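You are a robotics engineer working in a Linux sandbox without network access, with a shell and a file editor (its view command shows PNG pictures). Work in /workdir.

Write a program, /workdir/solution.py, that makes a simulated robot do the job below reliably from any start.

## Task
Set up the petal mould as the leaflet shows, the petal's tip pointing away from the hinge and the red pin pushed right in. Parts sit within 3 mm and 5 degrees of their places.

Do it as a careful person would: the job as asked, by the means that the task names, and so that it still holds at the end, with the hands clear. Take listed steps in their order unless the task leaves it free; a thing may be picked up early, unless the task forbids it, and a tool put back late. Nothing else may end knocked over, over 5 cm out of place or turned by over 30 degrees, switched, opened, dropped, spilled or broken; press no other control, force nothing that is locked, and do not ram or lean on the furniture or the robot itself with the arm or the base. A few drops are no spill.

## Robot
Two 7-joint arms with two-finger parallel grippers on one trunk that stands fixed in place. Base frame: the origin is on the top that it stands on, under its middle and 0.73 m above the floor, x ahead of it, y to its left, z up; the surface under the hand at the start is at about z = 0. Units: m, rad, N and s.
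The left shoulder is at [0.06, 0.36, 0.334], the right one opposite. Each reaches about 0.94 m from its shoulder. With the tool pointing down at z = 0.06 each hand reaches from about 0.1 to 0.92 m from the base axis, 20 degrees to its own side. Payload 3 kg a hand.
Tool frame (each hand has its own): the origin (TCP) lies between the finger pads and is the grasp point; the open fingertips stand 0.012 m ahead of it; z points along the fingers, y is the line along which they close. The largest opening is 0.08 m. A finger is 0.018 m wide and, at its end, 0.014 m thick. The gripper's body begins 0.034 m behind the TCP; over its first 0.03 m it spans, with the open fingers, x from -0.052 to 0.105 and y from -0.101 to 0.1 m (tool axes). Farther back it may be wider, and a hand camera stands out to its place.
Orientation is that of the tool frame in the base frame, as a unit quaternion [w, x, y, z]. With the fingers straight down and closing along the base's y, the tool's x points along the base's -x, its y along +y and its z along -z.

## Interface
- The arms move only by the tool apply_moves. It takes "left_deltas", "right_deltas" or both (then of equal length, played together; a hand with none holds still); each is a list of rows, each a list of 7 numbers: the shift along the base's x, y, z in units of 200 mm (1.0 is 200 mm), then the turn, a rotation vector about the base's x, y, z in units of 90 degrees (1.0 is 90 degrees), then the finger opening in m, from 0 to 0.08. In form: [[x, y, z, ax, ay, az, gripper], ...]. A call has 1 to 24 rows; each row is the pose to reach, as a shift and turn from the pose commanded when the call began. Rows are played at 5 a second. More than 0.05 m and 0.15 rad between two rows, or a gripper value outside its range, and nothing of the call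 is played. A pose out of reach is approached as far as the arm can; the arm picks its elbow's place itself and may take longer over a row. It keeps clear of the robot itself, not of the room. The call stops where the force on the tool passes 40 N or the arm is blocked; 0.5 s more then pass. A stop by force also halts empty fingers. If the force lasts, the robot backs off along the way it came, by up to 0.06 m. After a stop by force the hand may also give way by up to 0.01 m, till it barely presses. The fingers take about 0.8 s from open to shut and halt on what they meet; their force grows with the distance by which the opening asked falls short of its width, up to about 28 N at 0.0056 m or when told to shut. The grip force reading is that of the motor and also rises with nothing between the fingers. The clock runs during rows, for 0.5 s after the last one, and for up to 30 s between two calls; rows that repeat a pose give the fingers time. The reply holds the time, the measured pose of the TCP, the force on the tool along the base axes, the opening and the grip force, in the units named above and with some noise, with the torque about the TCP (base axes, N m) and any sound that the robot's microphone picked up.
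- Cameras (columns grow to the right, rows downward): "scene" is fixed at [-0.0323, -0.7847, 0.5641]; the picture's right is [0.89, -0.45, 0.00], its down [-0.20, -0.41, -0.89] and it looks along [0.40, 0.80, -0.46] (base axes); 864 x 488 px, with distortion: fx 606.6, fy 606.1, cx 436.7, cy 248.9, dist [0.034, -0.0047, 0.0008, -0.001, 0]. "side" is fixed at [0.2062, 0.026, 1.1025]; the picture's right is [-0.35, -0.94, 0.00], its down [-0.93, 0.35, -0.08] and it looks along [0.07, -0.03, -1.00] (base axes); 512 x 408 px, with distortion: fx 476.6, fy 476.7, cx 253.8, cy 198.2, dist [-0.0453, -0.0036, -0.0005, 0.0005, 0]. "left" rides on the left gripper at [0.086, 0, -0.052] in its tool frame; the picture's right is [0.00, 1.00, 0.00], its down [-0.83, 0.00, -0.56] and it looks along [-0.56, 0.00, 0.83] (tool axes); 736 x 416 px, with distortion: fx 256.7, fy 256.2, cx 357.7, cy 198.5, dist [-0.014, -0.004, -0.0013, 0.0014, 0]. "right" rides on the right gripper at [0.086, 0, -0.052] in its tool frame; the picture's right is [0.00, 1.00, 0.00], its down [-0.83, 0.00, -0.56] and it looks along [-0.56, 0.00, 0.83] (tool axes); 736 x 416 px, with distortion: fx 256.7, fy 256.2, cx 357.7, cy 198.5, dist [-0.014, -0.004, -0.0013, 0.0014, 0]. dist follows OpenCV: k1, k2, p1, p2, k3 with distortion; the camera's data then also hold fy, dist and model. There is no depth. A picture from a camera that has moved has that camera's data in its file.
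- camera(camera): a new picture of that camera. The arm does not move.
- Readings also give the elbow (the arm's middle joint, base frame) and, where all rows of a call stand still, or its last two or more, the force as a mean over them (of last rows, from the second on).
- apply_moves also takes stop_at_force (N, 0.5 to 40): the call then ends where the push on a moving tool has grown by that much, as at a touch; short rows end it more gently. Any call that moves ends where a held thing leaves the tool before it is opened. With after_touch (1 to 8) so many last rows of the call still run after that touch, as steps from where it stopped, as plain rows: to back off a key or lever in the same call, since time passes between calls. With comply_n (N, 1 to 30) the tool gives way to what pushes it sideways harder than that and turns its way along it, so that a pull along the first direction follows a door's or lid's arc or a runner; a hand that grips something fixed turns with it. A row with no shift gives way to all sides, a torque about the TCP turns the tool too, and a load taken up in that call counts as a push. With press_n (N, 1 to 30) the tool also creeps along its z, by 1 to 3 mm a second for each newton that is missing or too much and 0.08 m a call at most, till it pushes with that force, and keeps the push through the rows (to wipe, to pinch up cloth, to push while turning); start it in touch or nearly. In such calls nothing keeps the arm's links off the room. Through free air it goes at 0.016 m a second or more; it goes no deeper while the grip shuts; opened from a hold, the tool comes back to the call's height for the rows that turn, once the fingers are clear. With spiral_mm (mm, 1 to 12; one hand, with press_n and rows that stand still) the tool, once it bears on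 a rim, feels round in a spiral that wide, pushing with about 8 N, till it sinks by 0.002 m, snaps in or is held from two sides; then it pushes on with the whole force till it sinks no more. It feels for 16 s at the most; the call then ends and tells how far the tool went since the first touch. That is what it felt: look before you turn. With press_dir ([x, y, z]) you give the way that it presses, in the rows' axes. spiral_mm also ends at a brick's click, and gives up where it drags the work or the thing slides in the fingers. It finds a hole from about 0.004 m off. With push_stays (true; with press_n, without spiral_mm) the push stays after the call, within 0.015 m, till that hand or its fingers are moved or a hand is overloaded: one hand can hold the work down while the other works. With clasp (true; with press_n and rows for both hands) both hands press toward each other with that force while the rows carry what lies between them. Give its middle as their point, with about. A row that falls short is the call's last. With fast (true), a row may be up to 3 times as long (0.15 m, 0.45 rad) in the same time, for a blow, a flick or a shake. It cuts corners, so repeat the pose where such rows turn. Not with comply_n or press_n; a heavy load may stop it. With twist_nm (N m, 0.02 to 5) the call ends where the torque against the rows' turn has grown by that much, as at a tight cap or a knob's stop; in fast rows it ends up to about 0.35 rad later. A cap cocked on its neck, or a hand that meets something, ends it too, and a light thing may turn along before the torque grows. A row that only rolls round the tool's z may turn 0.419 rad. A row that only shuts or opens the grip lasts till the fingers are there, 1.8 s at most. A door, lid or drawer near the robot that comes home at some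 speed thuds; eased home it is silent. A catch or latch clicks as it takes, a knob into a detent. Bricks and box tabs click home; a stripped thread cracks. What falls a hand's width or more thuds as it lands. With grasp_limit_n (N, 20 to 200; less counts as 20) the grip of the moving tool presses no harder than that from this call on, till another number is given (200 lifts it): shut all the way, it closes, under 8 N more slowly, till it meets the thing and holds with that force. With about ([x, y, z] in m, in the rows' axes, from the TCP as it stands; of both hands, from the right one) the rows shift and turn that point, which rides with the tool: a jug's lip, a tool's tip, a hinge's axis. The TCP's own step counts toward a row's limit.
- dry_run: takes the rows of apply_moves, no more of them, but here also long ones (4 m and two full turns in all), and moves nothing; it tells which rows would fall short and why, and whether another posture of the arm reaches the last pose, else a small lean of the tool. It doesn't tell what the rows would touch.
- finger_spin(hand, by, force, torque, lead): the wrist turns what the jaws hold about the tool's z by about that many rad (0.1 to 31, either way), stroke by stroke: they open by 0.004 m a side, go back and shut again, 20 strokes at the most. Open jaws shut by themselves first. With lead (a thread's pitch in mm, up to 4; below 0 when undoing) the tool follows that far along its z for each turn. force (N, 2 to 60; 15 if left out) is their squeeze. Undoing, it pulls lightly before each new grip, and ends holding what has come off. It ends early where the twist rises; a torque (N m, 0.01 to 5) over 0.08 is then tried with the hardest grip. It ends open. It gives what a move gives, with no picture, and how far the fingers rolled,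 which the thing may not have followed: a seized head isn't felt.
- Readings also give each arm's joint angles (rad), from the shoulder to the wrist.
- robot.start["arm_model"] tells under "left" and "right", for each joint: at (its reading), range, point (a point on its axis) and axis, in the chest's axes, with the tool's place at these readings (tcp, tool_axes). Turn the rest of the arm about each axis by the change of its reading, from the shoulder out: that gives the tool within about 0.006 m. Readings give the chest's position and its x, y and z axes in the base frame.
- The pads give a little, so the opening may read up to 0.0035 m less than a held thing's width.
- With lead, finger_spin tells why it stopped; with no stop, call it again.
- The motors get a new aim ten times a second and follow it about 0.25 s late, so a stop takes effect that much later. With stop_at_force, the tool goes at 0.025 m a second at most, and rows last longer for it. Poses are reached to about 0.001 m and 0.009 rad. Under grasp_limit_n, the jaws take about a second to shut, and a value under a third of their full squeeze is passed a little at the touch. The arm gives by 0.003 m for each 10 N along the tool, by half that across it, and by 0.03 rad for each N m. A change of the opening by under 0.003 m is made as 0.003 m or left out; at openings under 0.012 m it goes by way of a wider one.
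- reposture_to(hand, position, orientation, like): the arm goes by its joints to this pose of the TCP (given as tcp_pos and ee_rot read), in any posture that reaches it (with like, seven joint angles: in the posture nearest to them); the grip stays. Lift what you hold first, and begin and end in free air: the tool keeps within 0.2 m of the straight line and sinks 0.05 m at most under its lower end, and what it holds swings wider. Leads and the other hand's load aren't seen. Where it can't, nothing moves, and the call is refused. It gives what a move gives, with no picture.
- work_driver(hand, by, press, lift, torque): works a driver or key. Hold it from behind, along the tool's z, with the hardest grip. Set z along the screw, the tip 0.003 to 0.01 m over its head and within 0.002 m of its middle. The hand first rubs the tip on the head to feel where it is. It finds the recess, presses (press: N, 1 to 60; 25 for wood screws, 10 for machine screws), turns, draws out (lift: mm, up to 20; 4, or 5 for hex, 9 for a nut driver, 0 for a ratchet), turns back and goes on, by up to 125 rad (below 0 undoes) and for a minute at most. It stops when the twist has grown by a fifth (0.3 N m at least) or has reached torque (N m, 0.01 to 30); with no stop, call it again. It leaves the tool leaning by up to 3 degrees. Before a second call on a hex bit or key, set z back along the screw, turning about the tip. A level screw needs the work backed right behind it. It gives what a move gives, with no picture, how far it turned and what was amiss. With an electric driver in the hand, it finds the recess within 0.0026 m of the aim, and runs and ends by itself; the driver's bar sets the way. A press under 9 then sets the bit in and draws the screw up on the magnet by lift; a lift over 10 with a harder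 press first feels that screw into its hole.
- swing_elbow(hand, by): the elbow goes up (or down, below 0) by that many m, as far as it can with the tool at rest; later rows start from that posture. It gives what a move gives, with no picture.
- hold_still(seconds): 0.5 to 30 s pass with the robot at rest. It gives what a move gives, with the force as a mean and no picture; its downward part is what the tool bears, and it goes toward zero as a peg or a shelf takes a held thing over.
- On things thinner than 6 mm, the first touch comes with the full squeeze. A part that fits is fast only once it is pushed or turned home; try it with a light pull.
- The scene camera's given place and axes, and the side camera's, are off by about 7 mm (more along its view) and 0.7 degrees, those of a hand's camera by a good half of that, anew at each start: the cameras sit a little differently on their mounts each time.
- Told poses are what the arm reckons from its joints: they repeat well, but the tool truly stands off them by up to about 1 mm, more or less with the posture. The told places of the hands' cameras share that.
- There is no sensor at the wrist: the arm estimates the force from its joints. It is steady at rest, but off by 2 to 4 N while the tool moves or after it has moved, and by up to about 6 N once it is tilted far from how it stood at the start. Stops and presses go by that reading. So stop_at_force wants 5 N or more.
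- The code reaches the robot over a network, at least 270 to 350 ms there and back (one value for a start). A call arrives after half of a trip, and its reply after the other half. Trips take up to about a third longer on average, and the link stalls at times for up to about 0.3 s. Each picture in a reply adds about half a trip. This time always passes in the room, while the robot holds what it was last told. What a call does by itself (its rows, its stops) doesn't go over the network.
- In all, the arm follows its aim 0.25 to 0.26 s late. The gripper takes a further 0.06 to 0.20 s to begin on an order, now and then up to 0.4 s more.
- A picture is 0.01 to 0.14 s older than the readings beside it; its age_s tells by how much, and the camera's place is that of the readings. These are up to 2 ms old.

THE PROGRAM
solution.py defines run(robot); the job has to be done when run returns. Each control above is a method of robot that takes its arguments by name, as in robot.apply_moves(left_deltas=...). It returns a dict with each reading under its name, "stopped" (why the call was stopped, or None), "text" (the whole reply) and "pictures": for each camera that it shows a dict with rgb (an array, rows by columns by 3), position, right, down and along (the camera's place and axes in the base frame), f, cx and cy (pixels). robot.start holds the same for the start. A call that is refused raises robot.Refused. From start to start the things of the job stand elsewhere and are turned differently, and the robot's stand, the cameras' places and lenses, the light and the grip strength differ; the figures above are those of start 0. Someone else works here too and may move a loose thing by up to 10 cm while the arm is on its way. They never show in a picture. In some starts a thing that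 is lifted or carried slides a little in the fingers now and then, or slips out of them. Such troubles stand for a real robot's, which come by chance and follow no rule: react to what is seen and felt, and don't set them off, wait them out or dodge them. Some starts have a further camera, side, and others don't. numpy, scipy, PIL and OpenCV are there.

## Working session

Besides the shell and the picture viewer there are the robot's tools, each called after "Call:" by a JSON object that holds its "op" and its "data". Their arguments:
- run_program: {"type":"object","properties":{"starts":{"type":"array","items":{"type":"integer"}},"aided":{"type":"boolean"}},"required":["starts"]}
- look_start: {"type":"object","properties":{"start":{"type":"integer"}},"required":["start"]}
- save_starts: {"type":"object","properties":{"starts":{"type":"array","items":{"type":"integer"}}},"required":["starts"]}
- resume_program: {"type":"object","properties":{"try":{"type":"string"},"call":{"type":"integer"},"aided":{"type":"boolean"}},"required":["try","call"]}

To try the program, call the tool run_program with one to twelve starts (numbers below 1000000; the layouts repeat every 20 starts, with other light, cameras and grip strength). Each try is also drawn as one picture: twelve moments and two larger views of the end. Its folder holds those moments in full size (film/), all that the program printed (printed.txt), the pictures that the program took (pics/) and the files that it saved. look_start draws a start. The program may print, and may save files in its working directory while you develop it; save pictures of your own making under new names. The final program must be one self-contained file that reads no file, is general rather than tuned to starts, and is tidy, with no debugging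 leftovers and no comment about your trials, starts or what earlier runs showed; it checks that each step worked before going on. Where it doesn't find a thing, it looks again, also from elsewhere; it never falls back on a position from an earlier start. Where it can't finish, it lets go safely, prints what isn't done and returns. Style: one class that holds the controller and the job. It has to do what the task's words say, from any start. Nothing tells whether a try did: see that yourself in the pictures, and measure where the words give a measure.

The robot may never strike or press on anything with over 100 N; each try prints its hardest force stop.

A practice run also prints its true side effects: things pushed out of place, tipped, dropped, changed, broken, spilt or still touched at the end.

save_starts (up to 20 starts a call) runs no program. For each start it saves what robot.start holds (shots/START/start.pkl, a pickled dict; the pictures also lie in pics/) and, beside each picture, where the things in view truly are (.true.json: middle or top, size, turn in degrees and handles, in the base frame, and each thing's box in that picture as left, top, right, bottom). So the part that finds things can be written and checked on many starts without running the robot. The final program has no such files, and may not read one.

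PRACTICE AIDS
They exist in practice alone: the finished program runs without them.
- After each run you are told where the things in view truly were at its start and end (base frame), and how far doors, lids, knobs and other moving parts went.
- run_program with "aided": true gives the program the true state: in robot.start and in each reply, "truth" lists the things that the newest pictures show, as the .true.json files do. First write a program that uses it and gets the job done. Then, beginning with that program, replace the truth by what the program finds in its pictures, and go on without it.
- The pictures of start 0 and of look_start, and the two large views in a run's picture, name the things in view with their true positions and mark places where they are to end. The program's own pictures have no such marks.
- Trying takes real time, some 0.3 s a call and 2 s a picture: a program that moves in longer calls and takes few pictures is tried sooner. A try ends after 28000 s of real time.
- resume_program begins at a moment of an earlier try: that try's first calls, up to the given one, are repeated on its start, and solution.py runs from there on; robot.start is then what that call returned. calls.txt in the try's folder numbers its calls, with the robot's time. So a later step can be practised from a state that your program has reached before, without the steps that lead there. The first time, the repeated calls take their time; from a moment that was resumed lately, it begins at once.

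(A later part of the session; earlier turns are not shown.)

View /workdir/v/side.png

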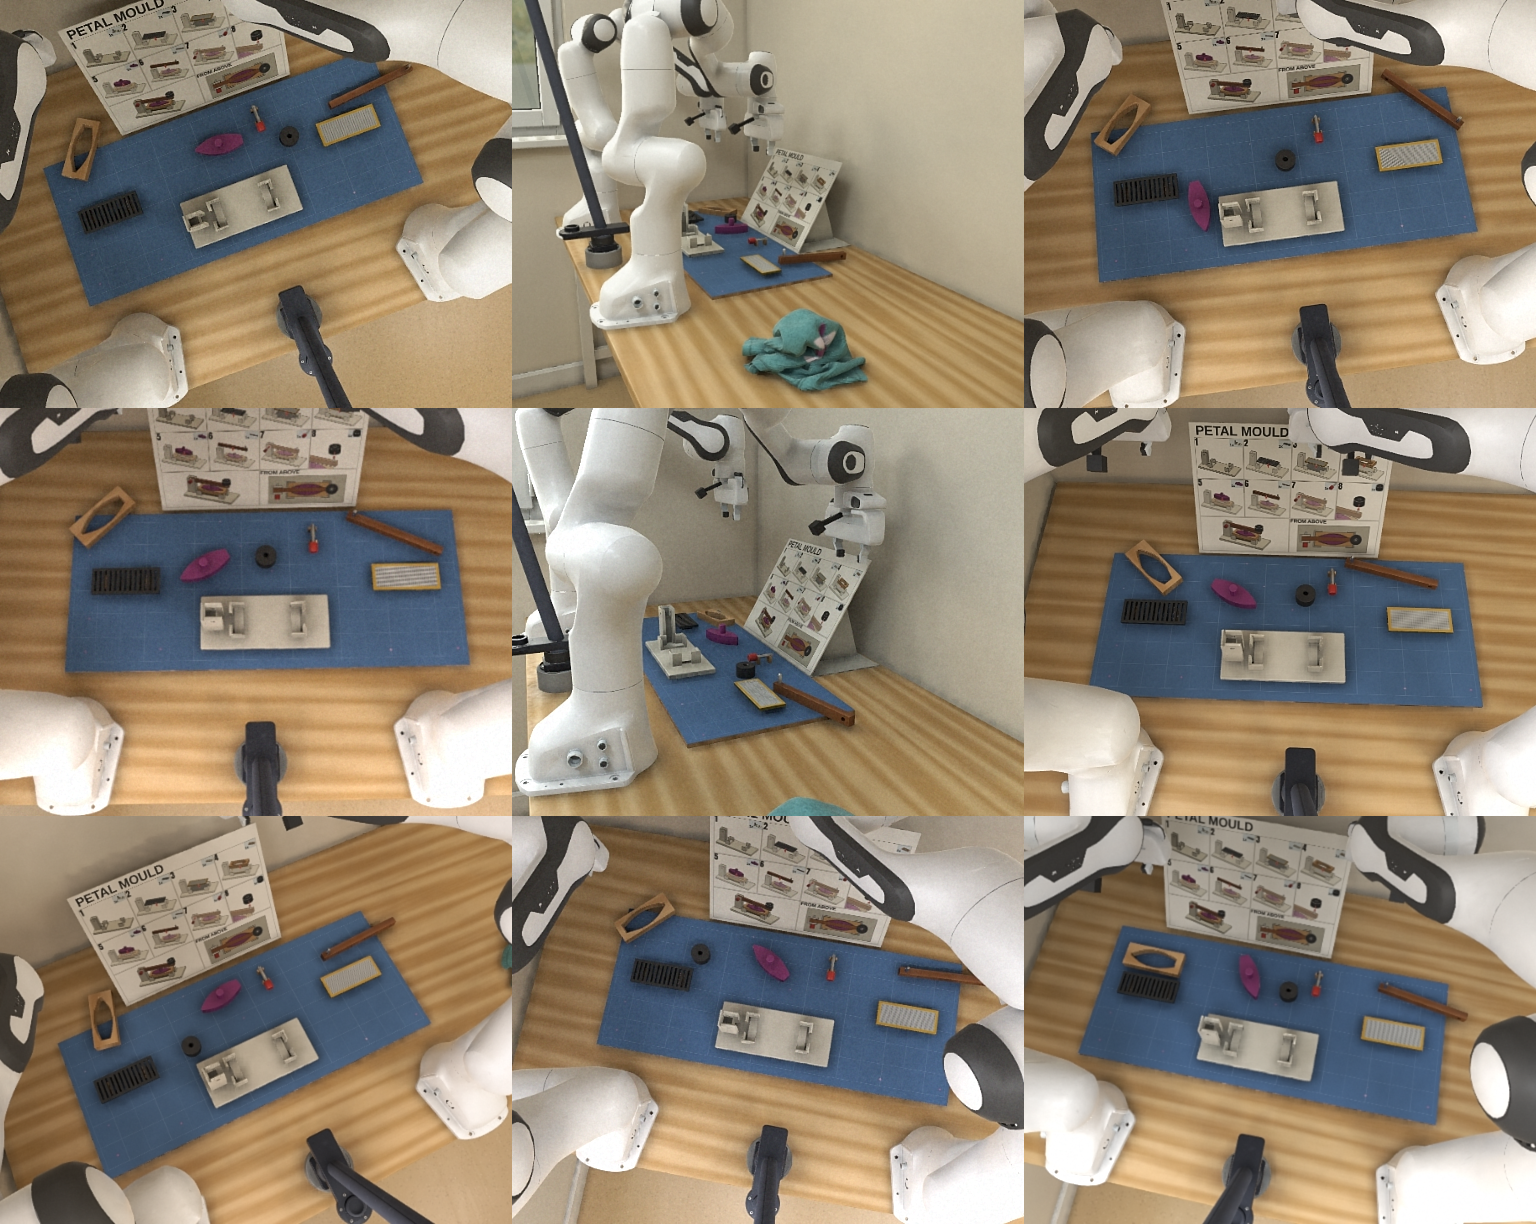

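View /workdir/v/leaf.png

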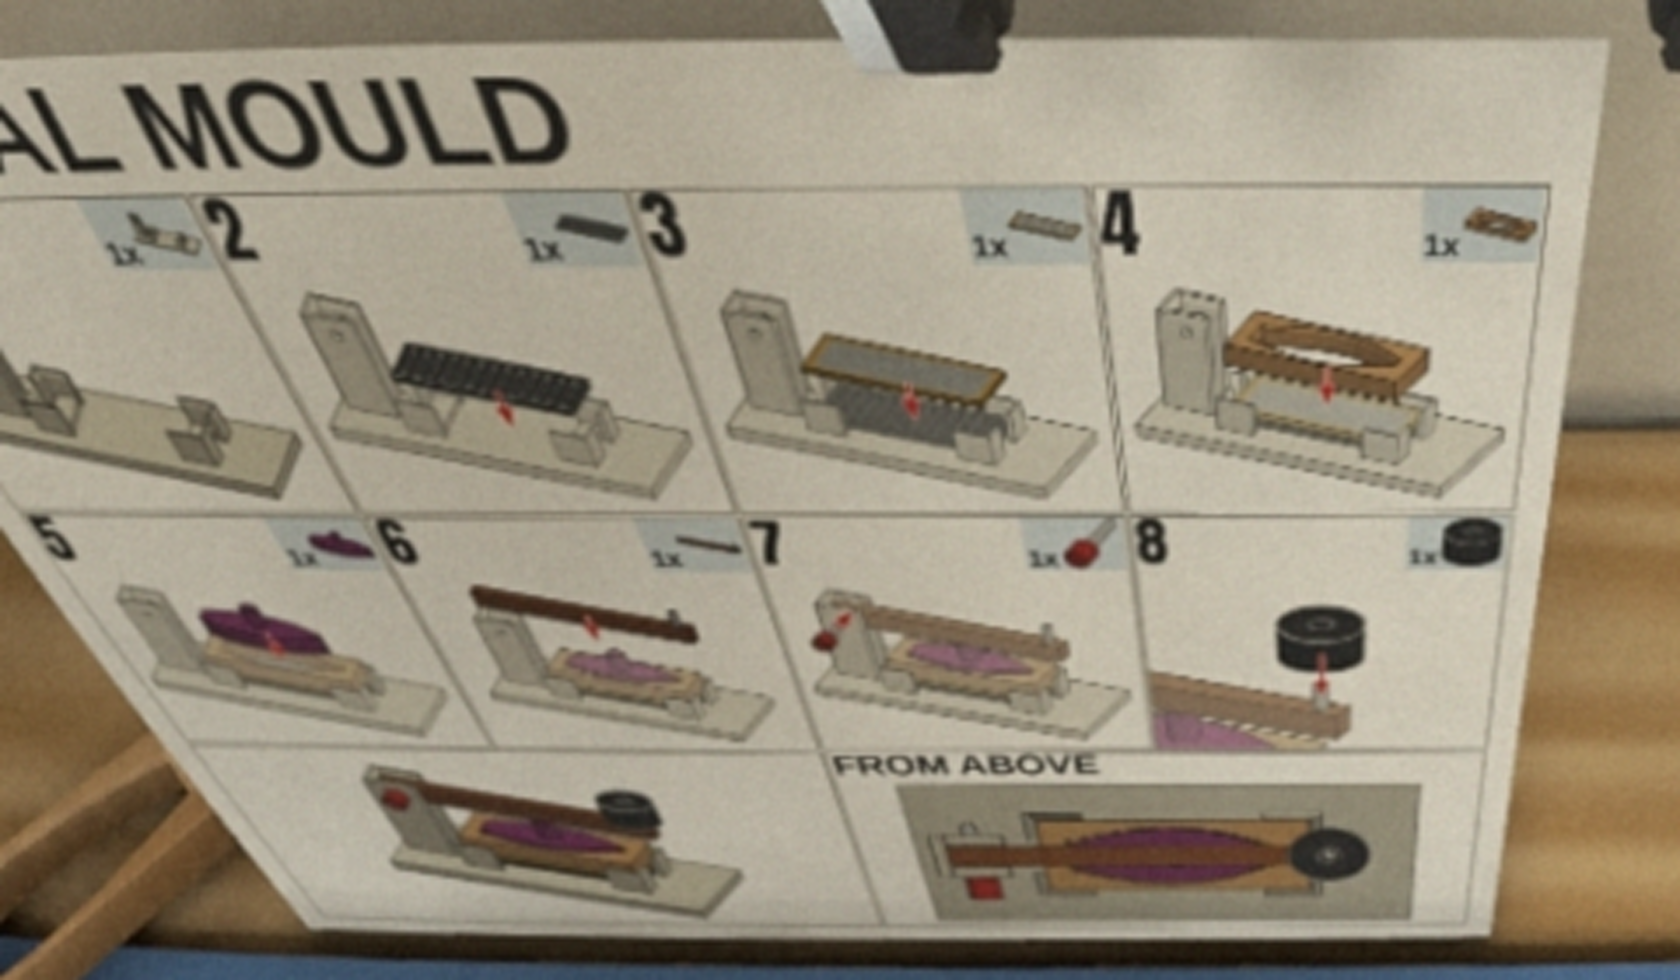

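Call:
{"op": "look_start", "data": {"start": 1}}

```text
clock: 0.0
left_tcp_pos: [0.5061, 0.442, 0.2902]
left_ee_rot: [0.0, 0.0, 1.0, 0.0]
left_force: [0.0, 0.0, 0.0]
left_ft_torque: [0.0, 0.0, 0.0]
left_gripper_width: 0.0801
left_grip_force: 0.0
left_joint angles: [-0.216, -0.23, 0.033, 2.44, 0.009, 0.93, -0.187]
left_elbow: [0.069, 0.3589, 0.6611]
right_tcp_pos: [0.484, -0.0354, 0.3007]
right_ee_rot: [0.0, 0.0, 1.0, 0.0]
right_force: [0.0, 0.0, 0.0]
right_ft_torque: [0.0, 0.0, 0.0]
right_gripper_width: 0.0801
right_grip_force: 0.0
right_joint angles: [0.56, -0.009, 0.094, 2.164, 0.002, 0.986, 0.653]
right_elbow: [0.1229, -0.311, 0.651]
chest position: [-0.0001, -0.0001, 0.3338]
chest axes: [[1.0, 0.0, 0.0], [0.0, 1.0, 0.0], [0.0, 0.0, 1.0]]
pictures: runs/002_start1/pics/000_scene.png, runs/002_start1/pics/000_right.png, runs/002_start1/pics/000_left.png, runs/002_start1/pics/000_side.png
```

View /workdir/v/scene.png

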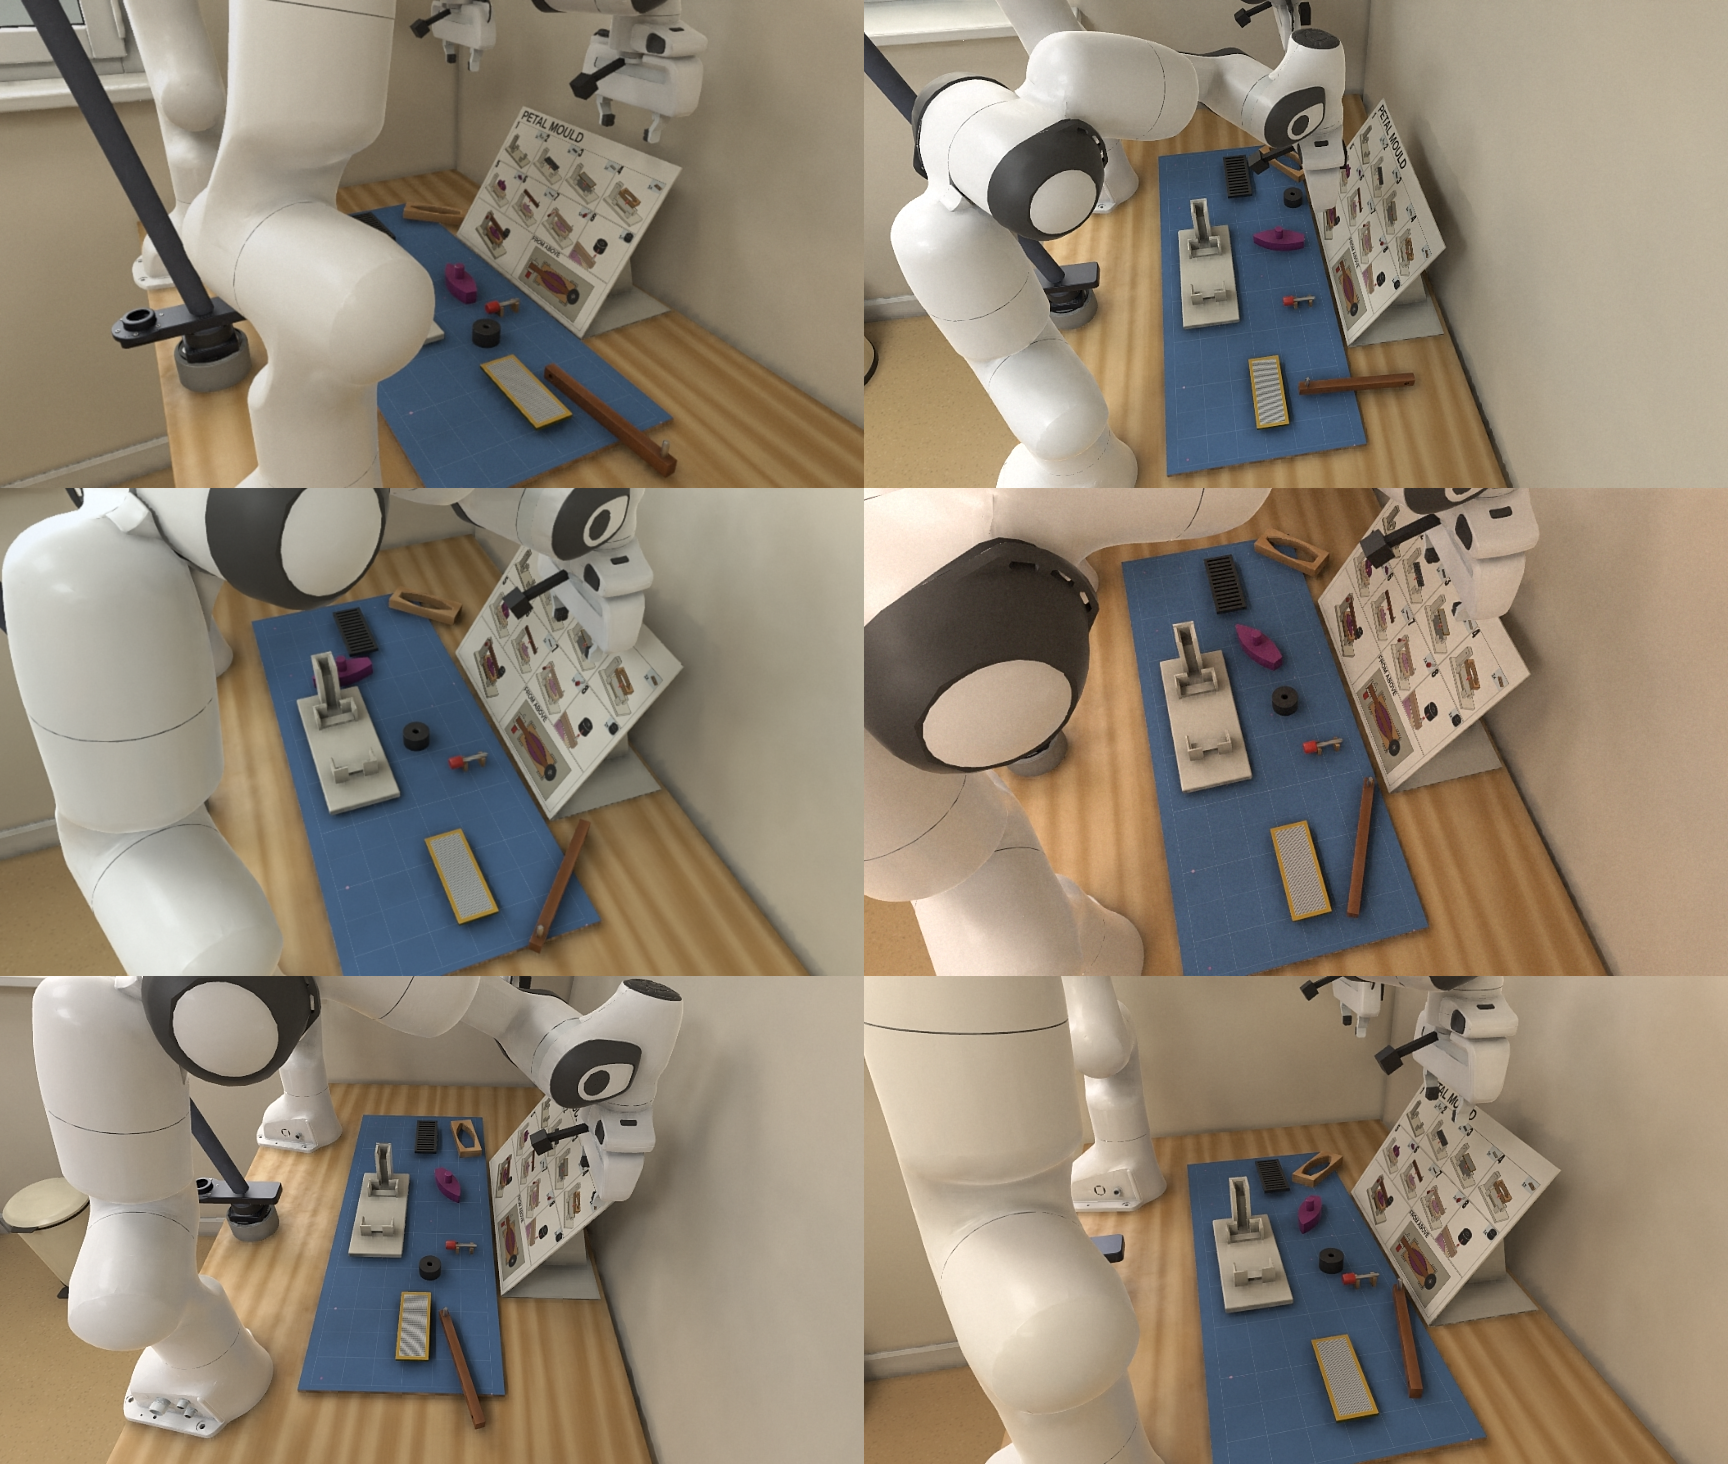

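View /workdir/runs/002_start1/pics/000_scene.png

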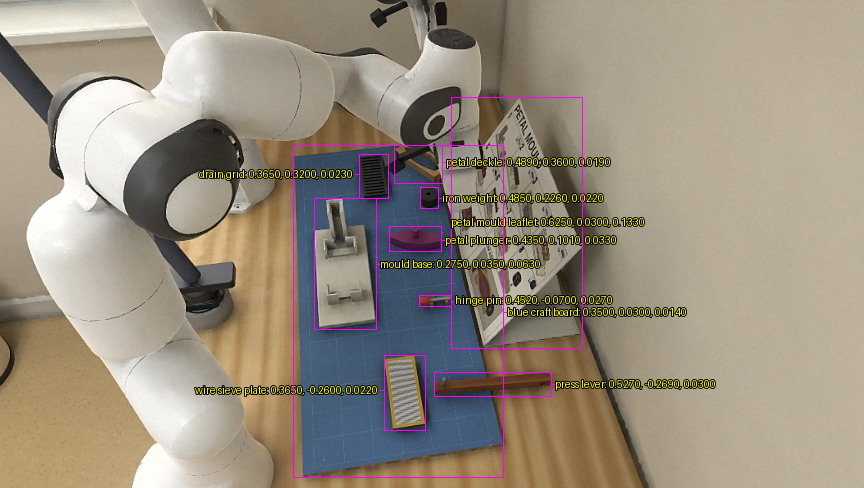

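```bash
cd /workdir; ls -R runs | head -30; python3 -c "
import pickle,cv2,numpy as np
ims=[]
for i in range(9,20):
    s=pickle.load(open(f'shots/{i}/start.pkl','rb'))
    ims.append(s['pictures']['side']['rgb'][:,:,::-1])
ims.append(ims[0]*0)
cv2.imwrite('v/side.png',np.vstack([np.hstack(ims[r*3:r*3+3]) for r in range(4)]))
"
```

```text
runs:
002_start1

runs/002_start1:
pics

runs/002_start1/pics:
000_left.json
000_left.png
000_right.json
000_right.png
000_scene.json
000_scene.png
000_side.json
000_side.png
```

View /workdir/v/side.png

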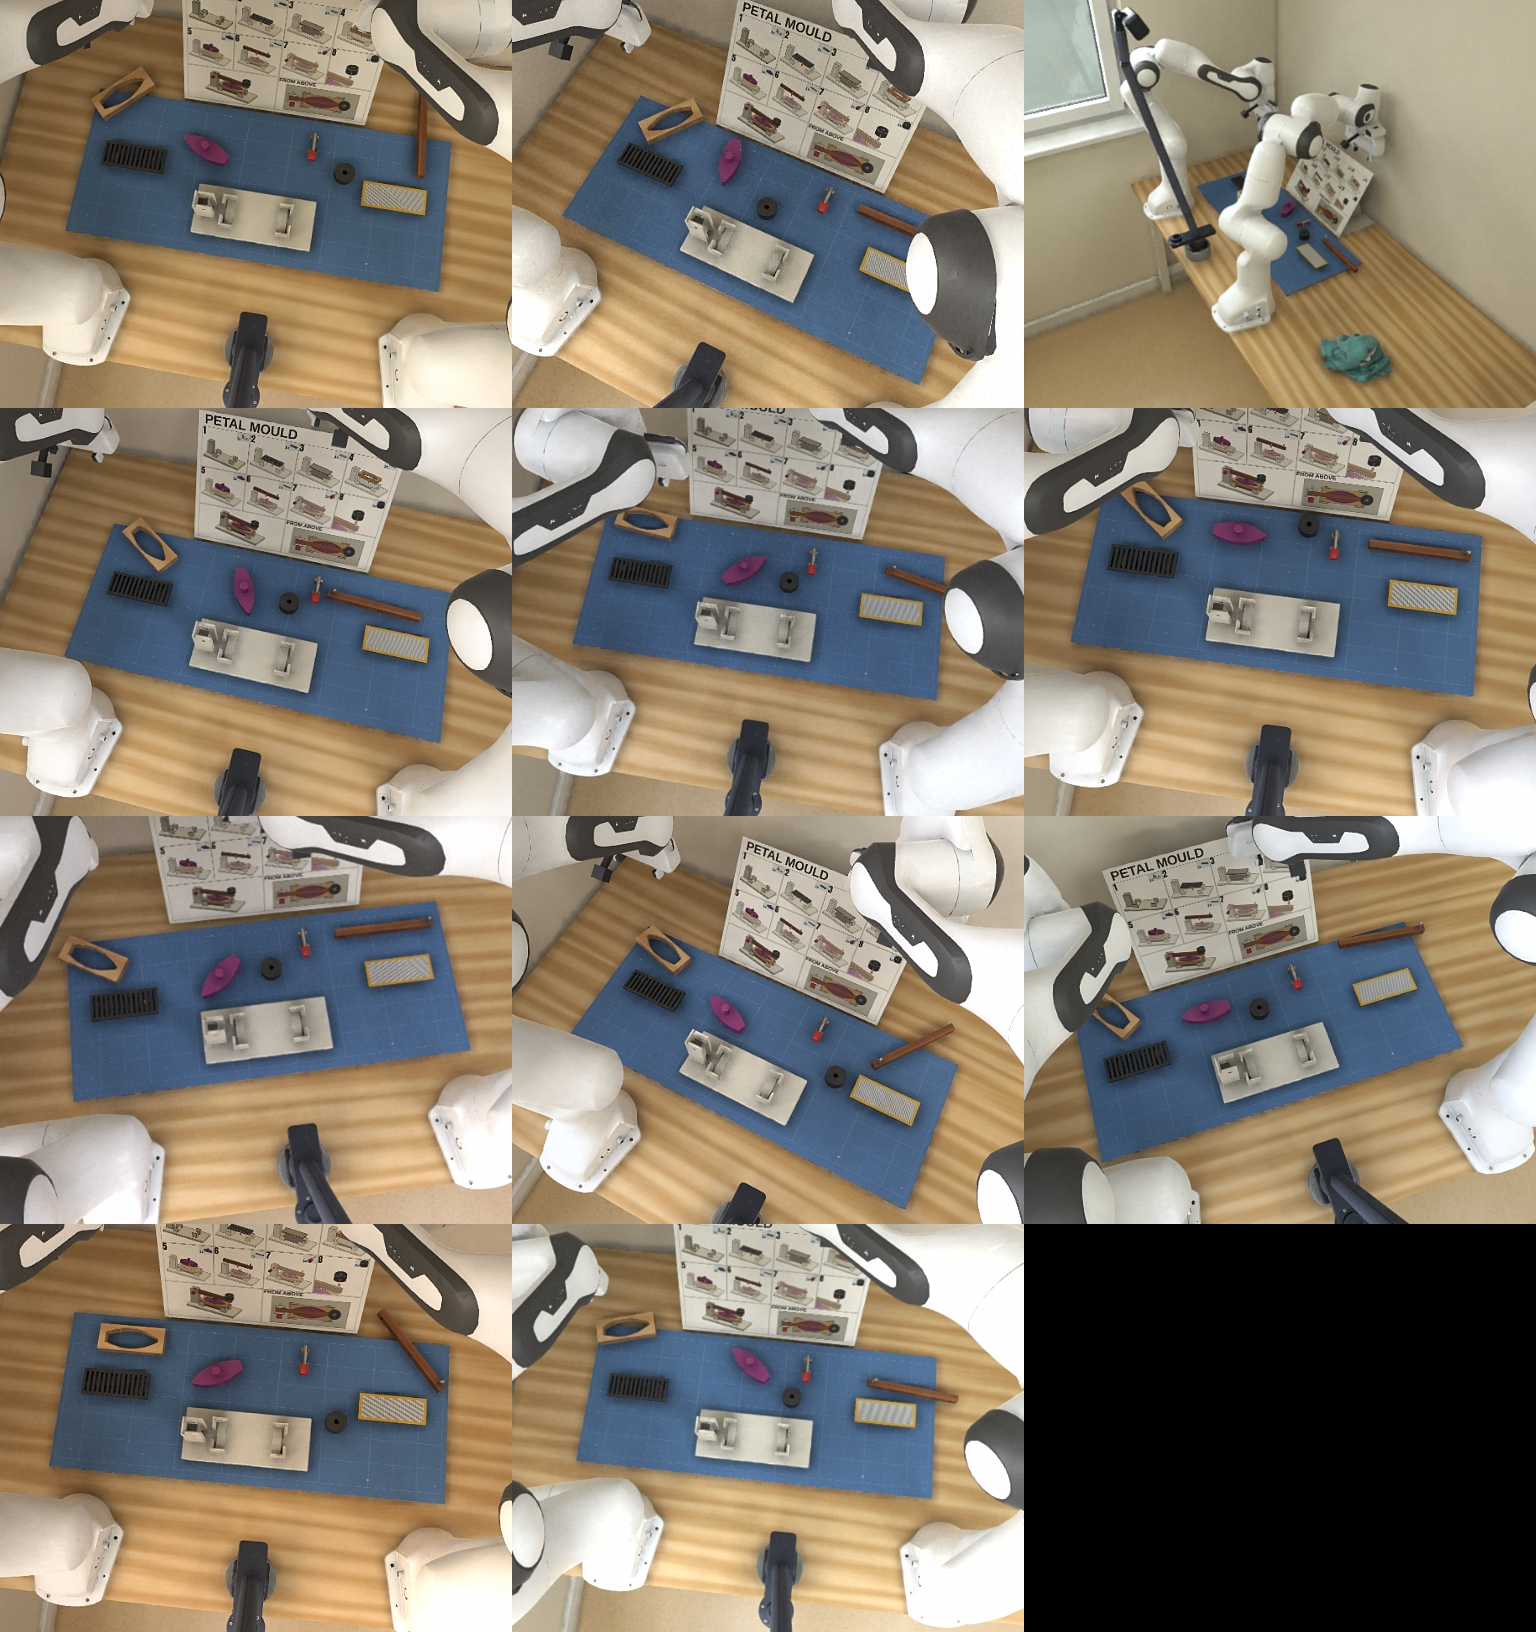

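```bash
cd /workdir; cat > explore_base.py <<'EOF'
import numpy as np, os, time
from scipy.spatial.transform import Rotation as Rot
R0=np.diag([-1.,1.,-1.])
def down(psi,tilt=0,roll=0):
    return Rot.from_euler('z',psi,degrees=True).as_matrix()@R0@Rot.from_euler('y',tilt,degrees=True).as_matrix()@Rot.from_euler('x',roll,degrees=True).as_matrix()
class C:
    def __init__(s,robot):
        s.r=robot; s.last=robot.start; s.grip={'left':.08,'right':.08}
    def pose(s,h):
        q=s.last[h+'_ee_rot']
        return np.array(s.last[h+'_tcp_pos']),Rot.from_quat([q[1],q[2],q[3],q[0]]).as_matrix()
    def go(s,h,p,R,grip=None,**kw):
        p0,Ra=s.pose(h)
        if grip is not None: s.grip[h]=grip
        d=np.array(p)-p0; w=Rot.from_matrix(R@Ra.T).as_rotvec()
        n=int(max(1,np.ceil(np.linalg.norm(d)/0.04),np.ceil(np.linalg.norm(w)/0.14)))
        rows=[list(d*(i+1)/n/0.2)+list(w*(i+1)/n/(np.pi/2))+[s.grip[h]] for i in range(n)]
        if n<24: rows.append(rows[-1])
        t=time.time()
        s.last=s.r.apply_moves(**{h+'_deltas':[[float(x) for x in r] for r in rows]},**kw)
        p1,R1=s.pose(h)
        print(h,'go',np.round(p,4),'err',np.round((p1-p)*1000,1),np.round(Rot.from_matrix(R1@R.T).as_rotvec(),3),s.last['stopped'],s.last['clock'],list(s.last.get('pictures',{})),s.last[h+'_joint angles'],round(time.time()-t,1))
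    def pic(s,h):
        r=s.r.camera(camera=h); return r
EOF
cat explore_base.py > solution.py; cat >> solution.py <<'EOF'
def run(robot):
    c=C(robot)
    print(os.getcwd(), os.listdir('.'))
    c.go('left',[0.36,0.42,0.28],down(0))
    print(c.last['text'])
    r=c.pic('left'); print(r['text'], list(r))
    for p,R in [([0.30,-0.03,0.25],down(0)),([0.26,0.0,0.16],down(0)),([0.24,0.13,0.16],down(0)),([0.215,0.14,0.11],down(0)),([0.24,0.13,0.17],down(0)),([0.26,0.10,0.16],down(45)),
                ([0.275,0.03,0.16],down(90)),([0.275,0.12,0.14],down(90)),([0.275,0.06,0.10],down(90)),([0.275,0.04,0.07],down(90)),([0.275,-0.03,0.08],down(90)),
                ([0.275,0.03,0.14],down(90,30)),([0.275,0.11,0.14],down(90,30)),([0.275,0.18,0.14],down(90,30)),
                ([0.29,0.10,0.16],down(135)),([0.31,0.14,0.14],down(180)),([0.29,0.03,0.11],down(180)),([0.29,-0.03,0.08],down(180)),([0.28,0.0,0.16],down(225)),([0.29,-0.03,0.16],down(135)),([0.29,-0.1,0.2],down(45))]:
        c.go('right',p,R); c.pic('right')
EOF
```

```text
(no output)
```

Call:
{"op": "run_program", "data": {"starts": [1]}}

```text
start 1: the program ran to its end; ended at 53 s after 44 calls; force stops 0; side effects: none; picture: runs/003_start1/film.png
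truly, at the start (base frame, m): drain grid middle [0.365, 0.32, 0.023], turned -90.0 degrees; wire sieve plate middle [0.365, -0.26, 0.022], turned -90.0 degrees; petal deckle middle [0.489, 0.36, 0.019], turned 126.0 degrees; petal plunger middle [0.435, 0.101, 0.033], turned 167.0 degrees; press lever middle [0.527, -0.269, 0.03], turned 179.0 degrees; hinge pin middle [0.452, -0.07, 0.027], turned -90.0 degrees; iron weight middle [0.485, 0.226, 0.022], turned 119.0 degrees; petal mould leaflet middle [0.625, 0.03, 0.133], turned -90.0 degrees; blue craft board middle [0.35, 0.03, 0.014], turned -90.0 degrees; mould base middle [0.275, 0.035, 0.063], turned -90.0 degrees
truly, at the end (base frame, m): drain grid middle [0.365, 0.32, 0.023], turned -90.0 degrees; wire sieve plate middle [0.365, -0.26, 0.022], turned -90.0 degrees; petal deckle middle [0.489, 0.36, 0.019], turned 126.0 degrees; petal plunger middle [0.435, 0.101, 0.033], turned 167.0 degrees; press lever middle [0.527, -0.269, 0.03], turned 179.0 degrees; hinge pin middle [0.452, -0.07, 0.027], turned -90.0 degrees; iron weight middle [0.485, 0.226, 0.022], turned 119.0 degrees; mould base middle [0.274, 0.034, 0.063], turned -90.0 degrees; blue craft board middle [0.35, 0.03, 0.014], turned -90.0 degrees; petal mould leaflet middle [0.625, 0.03, 0.133], turned -90.0 degrees
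5, 1.321] 2.4
right go [0.215 0.14  0.11 ] err [-0.4 -0.1  0.1] [0. 0. 0.] None 10.6 [] [0.864, 0.333, 0.386, 2.314, -0.246, 0.531, 1.445] 1.0
right go [0.24 0.13 0.17] err [0.  0.1 0.2] [0. 0. 0.] None 12.5 [] [0.785, 0.187, 0.429, 2.316, -0.127, 0.658, 1.309] 1.2
right go [0.26 0.1  0.16] err [-0.1 -0.2 -0.1] [-0.001  0.002  0.   ] None 15.3 [] [0.654, 0.162, 0.497, 2.389, -0.133, 0.616, 0.468] 2.1
right go [0.275 0.03  0.16 ] err [ 0.2  0.3 -0.1] [-0.003  0.003  0.003] None 18.0 [] [0.531, 0.01, 0.536, 2.574, -0.007, 0.564, -0.501] 1.4
right go [0.275 0.12  0.14 ] err [ 0.   0.1 -0.3] [-0.001 -0.004  0.   ] None 20.1 [] [0.63, 0.281, 0.508, 2.304, -0.25, 0.604, -0.244] 1.6
right go [0.275 0.06  0.1  ] err [ 0.3 -0.3  0.9] [0.001 0.004 0.   ] None 22.1 [] [0.578, 0.257, 0.48, 2.489, -0.271, 0.44, -0.281] 1.5
right go [0.275 0.04  0.07 ] err [-0.8 -0.1 -0.9] [0.    0.003 0.   ] None 23.8 [] [0.602, 0.312, 0.412, 2.529, -0.363, 0.346, -0.23] 1.4
right go [ 0.275 -0.03   0.08 ] err [0.8 0.  0.5] [-0.    -0.006  0.   ] None 25.7 [] [0.471, 0.157, 0.461, 2.731, -0.276, 0.276, -0.377] 1.2
right go [0.275 0.03  0.14 ] err [-0.4  0.4  0.5] [ 0.    -0.003 -0.002] None 28.1 [] [0.665, 0.302, 0.489, 2.215, -0.365, 1.183, -0.168] 2.0
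right go [0.275 0.11  0.14 ] err [-0.5  0.  -0.9] [ 0.001 -0.001  0.003] None 30.0 [] [0.792, 0.492, 0.449, 1.925, -0.382, 1.304, -0.122] 2.2
right go [0.275 0.18  0.14 ] err [ 0.5 -0.5  0.3] [ 0.003  0.003 -0.001] None 31.9 [] [0.887, 0.675, 0.436, 1.62, -0.4, 1.44, -0.105] 1.1
right go [0.29 0.1  0.16] err [ 0.   0.1 -0.2] [-0.001 -0.002 -0.003] None 34.9 [] [0.419, 0.225, 0.679, 2.342, -0.241, 0.635, -1.075] 1.9
right go [0.31 0.14 0.14] err [0.  0.1 0.6] [-0.    -0.004  0.006] None 37.6 [] [0.379, 0.428, 0.728, 2.173, -0.452, 0.691, -1.73] 2.7
right go [0.29 0.03 0.11] err [-0.7 -0.2 -1.1] [-0.002  0.004 -0.004] None 39.7 [] [0.194, 0.239, 0.785, 2.545, -0.382, 0.459, -1.827] 1.4
right go [ 0.29 -0.03  0.08] err [0.5 0.1 0.2] [ 0.     0.004 -0.006] None 41.6 [] [0.145, 0.218, 0.717, 2.69, -0.459, 0.321, -1.848] 1.1
right go [0.28 0.   0.16] err [-0.4  0.8  0.5] [ 0.004 -0.005  0.005] None 44.4 [] [-0.003, -0.108, 1.056, 2.655, 0.182, 0.541, -3.039] 2.7
right go [ 0.29 -0.03  0.16] err [ 1.  -0.7 -0.3] [-0.003  0.003 -0.   ] None 48.3 [] [-0.195, -0.258, 1.227, 2.695, 0.452, 0.588, -1.723] 4.0
right go [ 0.29 -0.1   0.2 ] err [-0.2 -0.1  0. ] [-0.001 -0.003  0.   ] None 52.2 [] [-0.155, -0.754, 1.121, 2.801, 0.864, 0.939, -0.56] 3.6
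```

```bash
cd /workdir; ls runs/003_start1 runs/003_start1/pics; head -60 runs/003_start1/printed.txt; head -5 runs/003_start1/calls.txt; cat runs/003_start1/pics/004_right.json
```

```text
runs/003_start1:
calls.txt
film
film.png
pics
printed.txt
solution.py

runs/003_start1/pics:
000_left.json
000_left.png
000_right.json
000_right.png
000_scene.json
000_scene.png
000_side.json
000_side.png
002_left.json
002_left.png
004_right.json
004_right.png
007_right.json
007_right.png
009_right.json
009_right.png
011_right.json
011_right.png
014_right.json
014_right.png
016_right.json
016_right.png
019_right.json
019_right.png
021_right.json
021_right.png
023_right.json
023_right.png
026_right.json
026_right.png
028_right.json
028_right.png
030_right.json
030_right.png
033_right.json
033_right.png
035_right.json
035_right.png
037_right.json
037_right.png
040_right.json
040_right.png
042_right.json
042_right.png
045_right.json
045_right.png
047_right.json
047_right.png
050_right.json
050_right.png
052_right.json
052_right.png
/workdir/runs/003_start1 ['.link', 'solution.py', 'printed.txt', 'pics']
left go [0.36 0.42 0.28] err [ 0.1  0.1 -0.2] [ 0.002 -0.002  0.002] None 1.7 [] [-0.209, -0.733, 0.014, 2.873, 0.01, 1.0, -0.204] 2.1
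clock: 1.7
left_tcp_pos: [0.3601, 0.4201, 0.2798]
left_ee_rot: [0.001, -0.001, 1.0, 0.001]
left_force: [-0.5, 0.0, 1.4]
left_ft_torque: [0.16, -0.06, -0.02]
left_gripper_width: 0.0801
left_grip_force: 0.0
left_joint angles: [-0.209, -0.733, 0.014, 2.873, 0.01, 1.0, -0.204]
left_elbow: [-0.0871, 0.328, 0.6239]
right_tcp_pos: [0.4839, -0.0353, 0.3006]
right_ee_rot: [0.0, 0.0, 1.0, 0.0]
right_force: [-0.1, -0.1, 0.2]
right_ft_torque: [0.04, 0.02, 0.03]
right_gripper_width: 0.0801
right_grip_force: 0.1
right_joint angles: [0.56, -0.009, 0.094, 2.162, 0.0, 0.986, 0.653]
right_elbow: [0.1229, -0.311, 0.651]
left joints allow a turn about the tool's z of: [4.363, -3.142]
chest position: [-0.0002, -0.0001, 0.3338]
chest axes: [[1.0, 0.0001, 0.0], [-0.0001, 1.0, 0.0], [0.0, 0.0, 1.0]]
taken ['stopped', 'text', 'taken', 'pictures']
right go [ 0.3  -0.03  0.25] err [ 0.  -0.1 -0.4] [ 0.    -0.002 -0.002] None 4.3 [] [0.691, -0.314, 0.257, 2.632, 0.106, 0.817, 0.862] 1.5
right go [0.26 0.   0.16] err [-0.2 -0.2  0.8] [ 0.    -0.002  0.   ] None 6.4 [] [0.71, -0.087, 0.365, 2.688, 0.059, 0.536, 1.023] 2.3
right go [0.24 0.13 0.16] err [ 0.5  0.1 -0.5] [0. 0. 0.] None 8.7 [] [0.794, 0.211, 0.419, 2.318, -0.145, 0.635, 1.321] 2.4
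right go [0.215 0.14  0.11 ] err [-0.4 -0.1  0.1] [0. 0. 0.] None 10.6 [] [0.864, 0.333, 0.386, 2.314, -0.246, 0.531, 1.445] 1.0
right go [0.24 0.13 0.17] err [0.  0.1 0.2] [0. 0. 0.] None 12.5 [] [0.785, 0.187, 0.429, 2.316, -0.127, 0.658, 1.309] 1.2
right go [0.26 0.1  0.16] err [-0.1 -0.2 -0.1] [-0.001  0.002  0.   ] None 15.3 [] [0.654, 0.162, 0.497, 2.389, -0.133, 0.616, 0.468] 2.1
right go [0.275 0.03  0.16 ] err [ 0.2  0.3 -0.1] [-0.003  0.003  0.003] None 18.0 [] [0.531, 0.01, 0.536, 2.574, -0.007, 0.564, -0.501] 1.4
right go [0.275 0.12  0.14 ] err [ 0.   0.1 -0.3] [-0.001 -0.004  0.   ] None 20.1 [] [0.63, 0.281, 0.508, 2.304, -0.25, 0.604, -0.244] 1.6
right go [0.275 0.06  0.1  ] err [ 0.3 -0.3  0.9] [0.001 0.004 0.   ] None 22.1 [] [0.578, 0.257, 0.48, 2.489, -0.271, 0.44, -0.281] 1.5
right go [0.275 0.04  0.07 ] err [-0.8 -0.1 -0.9] [0.    0.003 0.   ] None 23.8 [] [0.602, 0.312, 0.412, 2.529, -0.363, 0.346, -0.23] 1.4
right go [ 0.275 -0.03   0.08 ] err [0.8 0.  0.5] [-0.    -0.006  0.   ] None 25.7 [] [0.471, 0.157, 0.461, 2.731, -0.276, 0.276, -0.377] 1.2
right go [0.275 0.03  0.14 ] err [-0.4  0.4  0.5] [ 0.    -0.003 -0.002] None 28.1 [] [0.665, 0.302, 0.489, 2.215, -0.365, 1.183, -0.168] 2.0
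right go [0.275 0.11  0.14 ] err [-0.5  0.  -0.9] [ 0.001 -0.001  0.003] None 30.0 [] [0.792, 0.492, 0.449, 1.925, -0.382, 1.304, -0.122] 2.2
right go [0.275 0.18  0.14 ] err [ 0.5 -0.5  0.3] [ 0.003  0.003 -0.001] None 31.9 [] [0.887, 0.675, 0.436, 1.62, -0.4, 1.44, -0.105] 1.1
right go [0.29 0.1  0.16] err [ 0.   0.1 -0.2] [-0.001 -0.002 -0.003] None 34.9 [] [0.419, 0.225, 0.679, 2.342, -0.241, 0.635, -1.075] 1.9
right go [0.31 0.14 0.14] err [0.  0.1 0.6] [-0.    -0.004  0.006] None 37.6 [] [0.379, 0.428, 0.728, 2.173, -0.452, 0.691, -1.73] 2.7
right go [0.29 0.03 0.11] err [-0.7 -0.2 -1.1] [-0.002  0.004 -0.004] None 39.7 [] [0.194, 0.239, 0.785, 2.545, -0.382, 0.459, -1.827] 1.4
right go [ 0.29 -0.03  0.08] err [0.5 0.1 0.2] [ 0.     0.004 -0.006] None 41.6 [] [0.145, 0.218, 0.717, 2.69, -0.459, 0.321, -1.848] 1.1
right go [0.28 0.   0.16] err [-0.4  0.8  0.5] [ 0.004 -0.005  0.005] None 44.4 [] [-0.003, -0.108, 1.056, 2.655, 0.182, 0.541, -3.039] 2.7
right go [ 0.29 -0.03  0.16] err [ 1.  -0.7 -0.3] [-0.003  0.003 -0.   ] None 48.3 [] [-0.195, -0.258, 1.227, 2.695, 0.452, 0.588, -1.723] 4.0
right go [ 0.29 -0.1   0.2 ] err [-0.2 -0.1  0. ] [-0.001 -0.003  0.   ] None 52.2 [] [-0.155, -0.754, 1.121, 2.801, 0.864, 0.939, -0.56] 3.6
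1 1.7 s apply_moves
2 2.1 s camera
3 4.3 s apply_moves
4 4.6 s camera
5 6.4 s apply_moves
{"position": [0.2132, -0.0302, 0.3017], "right": [0.0021, 1.0, 0.0029], "down": [0.8269, -0.0034, 0.5623], "along": [0.5624, 0.0011, -0.8269], "f": 256.7, "cx": 357.7, "cy": 198.5, "fy": 256.2, "dist": [-0.014, -0.004, -0.0013, 0.0014, 0], "model": "radial", "age_s": 0.046}
```

```bash
cd /workdir; cat > mont.py <<'EOF'
import sys,cv2,numpy as np,glob,os
def mont(files,out,cols=2,scale=1.0,crop=None):
    ims=[]
    for f in files:
        im=cv2.imread(f) if isinstance(f,str) else f
        if crop: im=im[crop[1]:crop[3],crop[0]:crop[2]]
        im=cv2.resize(im,None,fx=scale,fy=scale,interpolation=cv2.INTER_CUBIC if scale>1 else cv2.INTER_AREA)
        if isinstance(f,str): cv2.putText(im,os.path.basename(f)[:-4],(3,14),0,0.5,(0,255,255),1)
        ims.append(im)
    H=max(i.shape[0] for i in ims);W=max(i.shape[1] for i in ims)
    ims=[cv2.copyMakeBorder(i,0,H-i.shape[0],0,W-i.shape[1],0) for i in ims]
    while len(ims)%cols: ims.append(ims[0]*0)
    cv2.imwrite(out,np.vstack([np.hstack(ims[r:r+cols]) for r in range(0,len(ims),cols)]))
if __name__=='__main__':
    d=glob.glob(f'runs/{int(sys.argv[1]):03d}_*')[0]
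    cols=int(sys.argv[2]); sc=float(sys.argv[3]); crop=None if sys.argv[4]=='-' else [int(x) for x in sys.argv[4].split(',')]
    fs=[]
    for n in sys.argv[5:]: fs+=sorted(glob.glob(f'{d}/pics/{int(n):03d}_*.png'))
    if not fs: fs=[f for f in sorted(glob.glob(f'{d}/pics/*.png')) if '000_' not in f]
    mont(fs,'v/m.png',cols,sc,crop)
EOF
python3 mont.py 3 3 1.0 120,0,620,340 9 11 16 21 23 26 28 30 33 35 37 40
```

```text
(no output)
```

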